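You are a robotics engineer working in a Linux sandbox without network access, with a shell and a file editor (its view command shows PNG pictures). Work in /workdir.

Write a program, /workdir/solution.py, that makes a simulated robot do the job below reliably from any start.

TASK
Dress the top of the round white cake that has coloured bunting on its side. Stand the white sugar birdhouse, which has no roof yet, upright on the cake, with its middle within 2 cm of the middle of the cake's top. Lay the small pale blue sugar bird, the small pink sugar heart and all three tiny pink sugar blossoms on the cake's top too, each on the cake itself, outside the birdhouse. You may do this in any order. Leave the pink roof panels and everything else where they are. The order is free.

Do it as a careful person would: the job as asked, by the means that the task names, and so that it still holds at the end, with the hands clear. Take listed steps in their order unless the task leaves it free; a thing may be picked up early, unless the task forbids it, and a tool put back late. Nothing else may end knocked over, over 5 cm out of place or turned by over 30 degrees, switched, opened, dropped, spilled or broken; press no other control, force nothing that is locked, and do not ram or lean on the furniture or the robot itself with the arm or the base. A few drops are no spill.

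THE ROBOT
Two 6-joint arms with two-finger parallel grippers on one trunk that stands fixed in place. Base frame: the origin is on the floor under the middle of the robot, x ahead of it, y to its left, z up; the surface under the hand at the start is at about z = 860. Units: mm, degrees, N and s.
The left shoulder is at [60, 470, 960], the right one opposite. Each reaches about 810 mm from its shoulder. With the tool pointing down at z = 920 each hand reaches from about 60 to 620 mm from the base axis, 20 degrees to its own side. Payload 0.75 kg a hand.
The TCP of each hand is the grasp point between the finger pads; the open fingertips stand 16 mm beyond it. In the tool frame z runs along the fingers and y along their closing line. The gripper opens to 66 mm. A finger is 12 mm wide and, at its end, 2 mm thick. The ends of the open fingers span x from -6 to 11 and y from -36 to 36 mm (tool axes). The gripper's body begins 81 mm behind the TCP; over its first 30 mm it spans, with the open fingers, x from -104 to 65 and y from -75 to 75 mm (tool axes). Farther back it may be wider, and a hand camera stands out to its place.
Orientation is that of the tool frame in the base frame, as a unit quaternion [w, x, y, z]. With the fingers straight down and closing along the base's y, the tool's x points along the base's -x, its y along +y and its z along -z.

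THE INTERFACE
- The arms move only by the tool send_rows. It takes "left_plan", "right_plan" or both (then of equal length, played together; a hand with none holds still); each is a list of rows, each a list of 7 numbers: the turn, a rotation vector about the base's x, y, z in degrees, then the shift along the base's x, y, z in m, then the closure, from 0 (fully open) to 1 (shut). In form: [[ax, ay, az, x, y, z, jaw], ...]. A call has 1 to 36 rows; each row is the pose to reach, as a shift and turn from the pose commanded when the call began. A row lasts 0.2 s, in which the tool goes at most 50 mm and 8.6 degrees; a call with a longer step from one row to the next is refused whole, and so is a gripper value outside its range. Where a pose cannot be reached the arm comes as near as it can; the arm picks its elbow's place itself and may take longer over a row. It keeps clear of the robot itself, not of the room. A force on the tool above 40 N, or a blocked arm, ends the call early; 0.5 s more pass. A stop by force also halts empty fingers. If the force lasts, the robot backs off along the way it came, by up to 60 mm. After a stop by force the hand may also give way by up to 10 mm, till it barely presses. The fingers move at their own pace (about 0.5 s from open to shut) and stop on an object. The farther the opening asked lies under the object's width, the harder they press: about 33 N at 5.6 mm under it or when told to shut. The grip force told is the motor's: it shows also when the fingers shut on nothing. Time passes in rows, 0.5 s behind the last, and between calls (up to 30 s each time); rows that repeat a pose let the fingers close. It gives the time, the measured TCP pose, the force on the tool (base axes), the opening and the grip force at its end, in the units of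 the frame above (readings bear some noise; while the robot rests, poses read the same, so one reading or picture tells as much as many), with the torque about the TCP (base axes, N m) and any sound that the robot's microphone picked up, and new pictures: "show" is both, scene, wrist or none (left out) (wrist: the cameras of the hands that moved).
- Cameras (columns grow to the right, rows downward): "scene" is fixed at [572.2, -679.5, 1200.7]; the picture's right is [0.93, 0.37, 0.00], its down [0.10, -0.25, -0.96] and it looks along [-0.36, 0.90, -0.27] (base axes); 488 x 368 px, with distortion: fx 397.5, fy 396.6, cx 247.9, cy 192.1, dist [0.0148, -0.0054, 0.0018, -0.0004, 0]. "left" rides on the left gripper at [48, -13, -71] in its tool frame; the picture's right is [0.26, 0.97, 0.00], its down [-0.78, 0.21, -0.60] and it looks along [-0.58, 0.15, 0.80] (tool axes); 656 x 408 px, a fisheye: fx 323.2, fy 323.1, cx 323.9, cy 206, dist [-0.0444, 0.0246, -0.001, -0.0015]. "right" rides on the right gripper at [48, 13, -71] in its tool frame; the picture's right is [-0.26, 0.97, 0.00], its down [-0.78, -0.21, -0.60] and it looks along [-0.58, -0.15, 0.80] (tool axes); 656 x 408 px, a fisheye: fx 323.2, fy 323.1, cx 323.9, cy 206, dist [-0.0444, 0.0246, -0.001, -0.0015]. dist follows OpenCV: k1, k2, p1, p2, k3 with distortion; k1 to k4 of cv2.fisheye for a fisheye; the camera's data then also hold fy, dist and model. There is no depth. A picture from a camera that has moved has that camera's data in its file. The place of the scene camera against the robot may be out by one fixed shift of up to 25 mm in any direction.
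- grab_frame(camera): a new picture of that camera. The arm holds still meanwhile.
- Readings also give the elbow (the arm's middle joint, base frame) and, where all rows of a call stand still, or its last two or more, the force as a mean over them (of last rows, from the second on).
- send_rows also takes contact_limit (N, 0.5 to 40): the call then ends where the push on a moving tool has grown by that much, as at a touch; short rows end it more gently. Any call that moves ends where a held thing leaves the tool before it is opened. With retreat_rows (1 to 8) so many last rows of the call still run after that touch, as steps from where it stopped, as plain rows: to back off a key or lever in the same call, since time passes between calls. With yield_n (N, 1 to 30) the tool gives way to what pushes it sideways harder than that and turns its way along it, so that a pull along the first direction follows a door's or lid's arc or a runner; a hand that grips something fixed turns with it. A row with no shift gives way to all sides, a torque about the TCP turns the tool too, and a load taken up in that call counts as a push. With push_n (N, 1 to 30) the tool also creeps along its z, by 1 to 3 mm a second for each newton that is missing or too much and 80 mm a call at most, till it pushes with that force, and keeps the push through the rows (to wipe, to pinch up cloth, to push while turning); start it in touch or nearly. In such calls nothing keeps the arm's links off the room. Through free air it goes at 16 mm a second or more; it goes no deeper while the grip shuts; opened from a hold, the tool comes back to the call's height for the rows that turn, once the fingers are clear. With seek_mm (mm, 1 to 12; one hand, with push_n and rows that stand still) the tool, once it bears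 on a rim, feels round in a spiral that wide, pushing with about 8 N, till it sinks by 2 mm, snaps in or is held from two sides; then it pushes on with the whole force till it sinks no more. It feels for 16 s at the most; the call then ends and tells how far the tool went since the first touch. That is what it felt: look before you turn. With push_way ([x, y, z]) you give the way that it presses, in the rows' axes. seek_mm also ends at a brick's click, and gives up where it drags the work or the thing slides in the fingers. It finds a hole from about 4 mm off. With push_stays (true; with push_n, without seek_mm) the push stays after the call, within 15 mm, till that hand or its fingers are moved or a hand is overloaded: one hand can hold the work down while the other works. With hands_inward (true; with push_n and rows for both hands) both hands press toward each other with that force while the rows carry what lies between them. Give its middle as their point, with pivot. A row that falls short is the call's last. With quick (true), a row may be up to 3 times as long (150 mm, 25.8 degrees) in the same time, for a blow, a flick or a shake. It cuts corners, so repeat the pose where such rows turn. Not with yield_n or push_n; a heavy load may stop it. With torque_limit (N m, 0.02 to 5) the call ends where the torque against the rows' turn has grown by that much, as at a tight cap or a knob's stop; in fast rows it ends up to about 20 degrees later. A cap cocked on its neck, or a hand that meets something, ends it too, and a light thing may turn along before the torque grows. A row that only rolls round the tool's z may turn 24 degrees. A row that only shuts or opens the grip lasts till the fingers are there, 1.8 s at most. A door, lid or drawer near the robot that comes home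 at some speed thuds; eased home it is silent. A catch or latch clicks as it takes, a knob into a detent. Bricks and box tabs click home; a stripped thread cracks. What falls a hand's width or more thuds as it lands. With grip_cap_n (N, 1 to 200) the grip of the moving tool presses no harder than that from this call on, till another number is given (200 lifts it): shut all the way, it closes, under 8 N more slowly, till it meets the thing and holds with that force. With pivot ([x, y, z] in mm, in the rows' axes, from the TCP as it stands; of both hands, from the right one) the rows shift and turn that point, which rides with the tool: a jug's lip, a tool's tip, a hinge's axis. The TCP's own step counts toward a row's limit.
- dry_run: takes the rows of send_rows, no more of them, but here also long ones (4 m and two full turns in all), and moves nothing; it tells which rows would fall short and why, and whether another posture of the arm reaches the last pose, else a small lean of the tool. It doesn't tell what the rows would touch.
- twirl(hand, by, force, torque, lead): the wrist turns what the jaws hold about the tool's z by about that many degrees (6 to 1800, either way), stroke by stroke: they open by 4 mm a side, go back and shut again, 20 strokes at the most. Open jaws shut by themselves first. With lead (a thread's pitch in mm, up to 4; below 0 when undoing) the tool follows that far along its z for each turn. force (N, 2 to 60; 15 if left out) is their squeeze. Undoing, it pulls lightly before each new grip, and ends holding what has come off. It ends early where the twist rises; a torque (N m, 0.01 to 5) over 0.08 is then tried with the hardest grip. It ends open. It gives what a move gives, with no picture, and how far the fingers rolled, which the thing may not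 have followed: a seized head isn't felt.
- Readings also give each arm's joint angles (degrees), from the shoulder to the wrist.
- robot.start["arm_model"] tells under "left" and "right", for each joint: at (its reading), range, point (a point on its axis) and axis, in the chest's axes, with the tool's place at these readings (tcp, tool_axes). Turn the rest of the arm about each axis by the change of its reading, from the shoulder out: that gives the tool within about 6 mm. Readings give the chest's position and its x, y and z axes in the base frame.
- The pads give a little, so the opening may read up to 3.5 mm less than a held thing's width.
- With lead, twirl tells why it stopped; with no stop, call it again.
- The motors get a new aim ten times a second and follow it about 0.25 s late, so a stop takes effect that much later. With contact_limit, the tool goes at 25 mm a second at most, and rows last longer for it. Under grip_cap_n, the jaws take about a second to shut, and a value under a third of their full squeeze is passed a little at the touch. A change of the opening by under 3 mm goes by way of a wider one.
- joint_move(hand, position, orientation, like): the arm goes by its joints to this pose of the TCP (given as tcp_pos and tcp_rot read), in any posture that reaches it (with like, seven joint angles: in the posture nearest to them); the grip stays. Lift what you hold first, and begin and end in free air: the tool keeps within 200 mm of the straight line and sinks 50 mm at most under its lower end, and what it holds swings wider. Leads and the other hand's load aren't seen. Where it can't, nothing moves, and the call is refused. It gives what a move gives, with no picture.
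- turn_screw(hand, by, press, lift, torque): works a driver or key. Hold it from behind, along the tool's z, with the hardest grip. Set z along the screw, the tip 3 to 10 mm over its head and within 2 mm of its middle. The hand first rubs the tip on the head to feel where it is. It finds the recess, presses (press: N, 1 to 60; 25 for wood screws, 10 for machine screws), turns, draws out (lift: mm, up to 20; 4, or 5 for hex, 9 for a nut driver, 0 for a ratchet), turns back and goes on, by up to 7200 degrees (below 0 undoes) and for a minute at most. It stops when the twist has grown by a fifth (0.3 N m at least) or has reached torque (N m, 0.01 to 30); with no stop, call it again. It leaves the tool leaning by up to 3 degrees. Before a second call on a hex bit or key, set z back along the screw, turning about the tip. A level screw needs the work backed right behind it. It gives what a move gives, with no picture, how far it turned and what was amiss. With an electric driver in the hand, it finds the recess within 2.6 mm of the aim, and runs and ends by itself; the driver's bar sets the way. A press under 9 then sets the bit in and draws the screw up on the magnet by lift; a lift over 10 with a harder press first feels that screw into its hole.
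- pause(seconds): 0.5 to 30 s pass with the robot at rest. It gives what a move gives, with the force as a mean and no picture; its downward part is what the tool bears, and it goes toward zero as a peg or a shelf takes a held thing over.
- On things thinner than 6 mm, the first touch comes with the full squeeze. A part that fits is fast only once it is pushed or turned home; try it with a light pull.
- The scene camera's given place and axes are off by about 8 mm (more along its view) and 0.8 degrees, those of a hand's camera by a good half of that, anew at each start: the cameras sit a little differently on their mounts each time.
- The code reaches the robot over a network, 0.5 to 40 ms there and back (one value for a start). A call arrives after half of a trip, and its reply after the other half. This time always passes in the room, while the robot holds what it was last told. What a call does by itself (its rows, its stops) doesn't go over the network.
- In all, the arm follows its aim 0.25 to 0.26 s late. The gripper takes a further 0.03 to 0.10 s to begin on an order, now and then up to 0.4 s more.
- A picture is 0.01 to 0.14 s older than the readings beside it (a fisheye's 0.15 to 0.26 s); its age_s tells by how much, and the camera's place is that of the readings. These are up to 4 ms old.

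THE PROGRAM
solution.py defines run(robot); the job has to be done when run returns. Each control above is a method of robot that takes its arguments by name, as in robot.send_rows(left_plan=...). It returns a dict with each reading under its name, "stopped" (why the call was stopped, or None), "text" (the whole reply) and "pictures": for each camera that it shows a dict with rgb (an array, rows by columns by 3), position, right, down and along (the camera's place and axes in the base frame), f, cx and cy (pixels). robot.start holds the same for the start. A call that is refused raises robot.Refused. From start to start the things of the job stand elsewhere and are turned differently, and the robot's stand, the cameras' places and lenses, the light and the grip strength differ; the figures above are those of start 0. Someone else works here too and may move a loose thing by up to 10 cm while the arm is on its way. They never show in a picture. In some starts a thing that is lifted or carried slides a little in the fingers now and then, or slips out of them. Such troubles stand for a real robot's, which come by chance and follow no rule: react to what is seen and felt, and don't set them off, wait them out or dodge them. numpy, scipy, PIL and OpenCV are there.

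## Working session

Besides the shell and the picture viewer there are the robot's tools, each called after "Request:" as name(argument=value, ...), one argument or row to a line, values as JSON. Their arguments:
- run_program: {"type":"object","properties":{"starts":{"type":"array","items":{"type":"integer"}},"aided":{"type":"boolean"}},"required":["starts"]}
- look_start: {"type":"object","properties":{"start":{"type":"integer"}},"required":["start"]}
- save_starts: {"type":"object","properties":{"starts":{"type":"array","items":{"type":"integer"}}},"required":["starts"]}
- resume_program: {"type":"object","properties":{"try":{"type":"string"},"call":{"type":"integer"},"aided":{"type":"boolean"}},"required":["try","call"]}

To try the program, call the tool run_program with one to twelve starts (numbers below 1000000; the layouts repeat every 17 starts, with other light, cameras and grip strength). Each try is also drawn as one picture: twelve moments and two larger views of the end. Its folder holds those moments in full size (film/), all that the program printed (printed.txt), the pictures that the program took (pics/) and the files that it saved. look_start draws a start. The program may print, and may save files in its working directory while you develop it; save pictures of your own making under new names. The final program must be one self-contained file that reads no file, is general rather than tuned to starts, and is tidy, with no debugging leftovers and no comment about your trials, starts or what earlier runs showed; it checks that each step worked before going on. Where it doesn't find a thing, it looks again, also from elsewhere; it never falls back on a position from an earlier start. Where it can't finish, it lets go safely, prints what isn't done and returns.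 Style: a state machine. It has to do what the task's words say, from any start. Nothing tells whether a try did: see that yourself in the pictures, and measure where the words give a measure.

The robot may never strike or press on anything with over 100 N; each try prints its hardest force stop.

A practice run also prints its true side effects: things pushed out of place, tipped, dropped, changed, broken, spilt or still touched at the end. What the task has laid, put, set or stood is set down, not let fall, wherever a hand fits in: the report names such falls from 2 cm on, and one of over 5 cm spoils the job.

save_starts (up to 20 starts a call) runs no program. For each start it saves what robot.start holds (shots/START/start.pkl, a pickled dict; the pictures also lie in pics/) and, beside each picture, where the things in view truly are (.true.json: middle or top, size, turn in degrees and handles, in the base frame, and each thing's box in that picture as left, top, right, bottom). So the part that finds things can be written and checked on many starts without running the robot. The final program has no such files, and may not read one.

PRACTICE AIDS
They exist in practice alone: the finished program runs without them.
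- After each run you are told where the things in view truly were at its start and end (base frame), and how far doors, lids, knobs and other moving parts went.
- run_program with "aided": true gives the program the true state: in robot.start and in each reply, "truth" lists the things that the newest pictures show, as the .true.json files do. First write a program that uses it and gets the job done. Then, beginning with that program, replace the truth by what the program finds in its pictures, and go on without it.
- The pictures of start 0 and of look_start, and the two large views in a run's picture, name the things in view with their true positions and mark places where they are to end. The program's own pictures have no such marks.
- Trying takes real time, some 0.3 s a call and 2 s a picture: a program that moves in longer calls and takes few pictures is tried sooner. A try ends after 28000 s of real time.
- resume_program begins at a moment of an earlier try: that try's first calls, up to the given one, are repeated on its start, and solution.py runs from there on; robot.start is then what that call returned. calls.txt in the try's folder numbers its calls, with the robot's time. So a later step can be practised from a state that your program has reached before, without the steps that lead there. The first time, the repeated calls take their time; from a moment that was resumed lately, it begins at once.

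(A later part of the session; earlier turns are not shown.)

View /tmp/a.png

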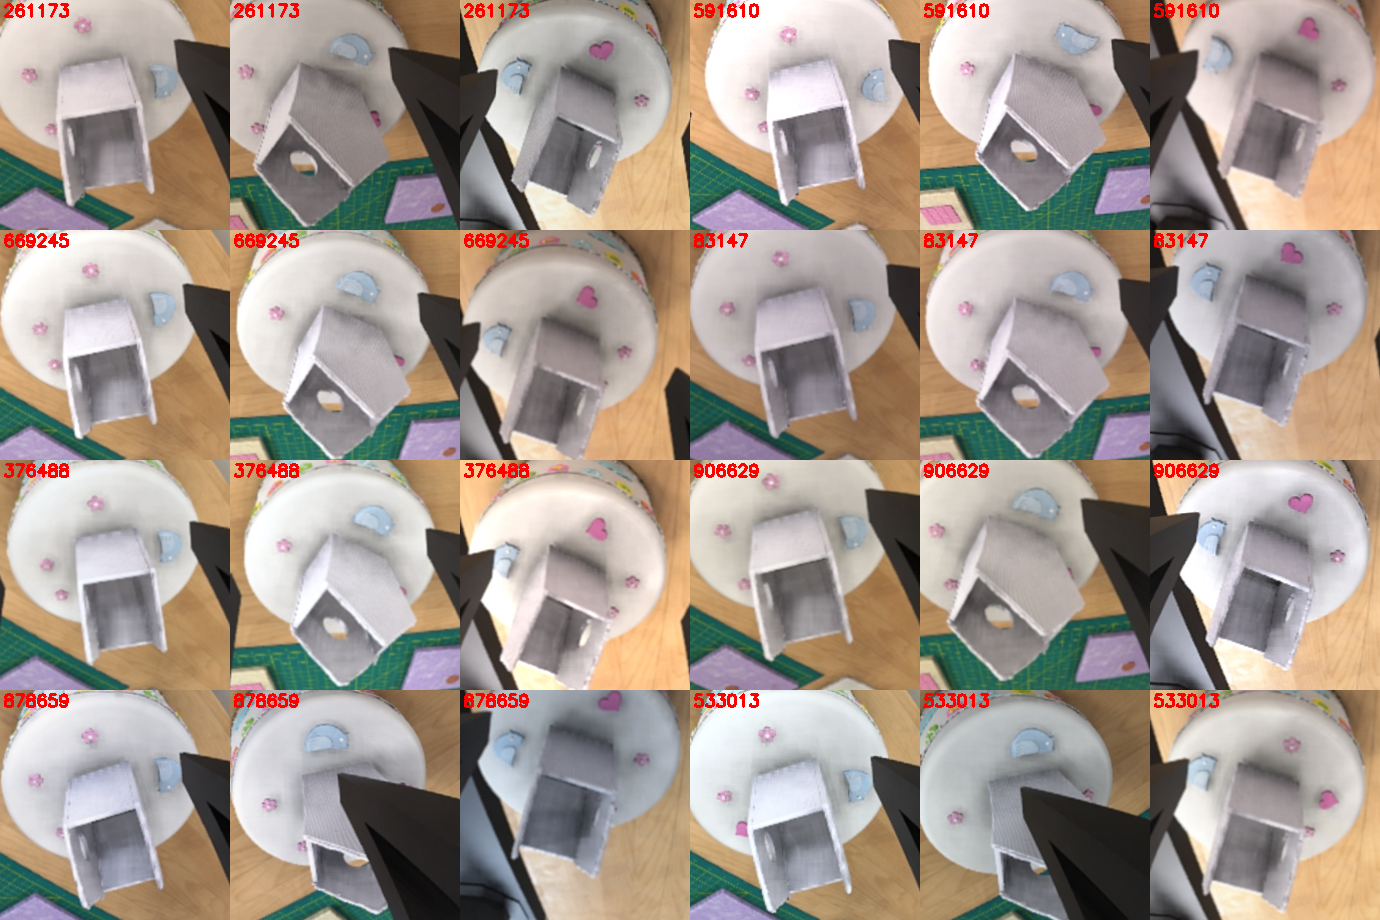

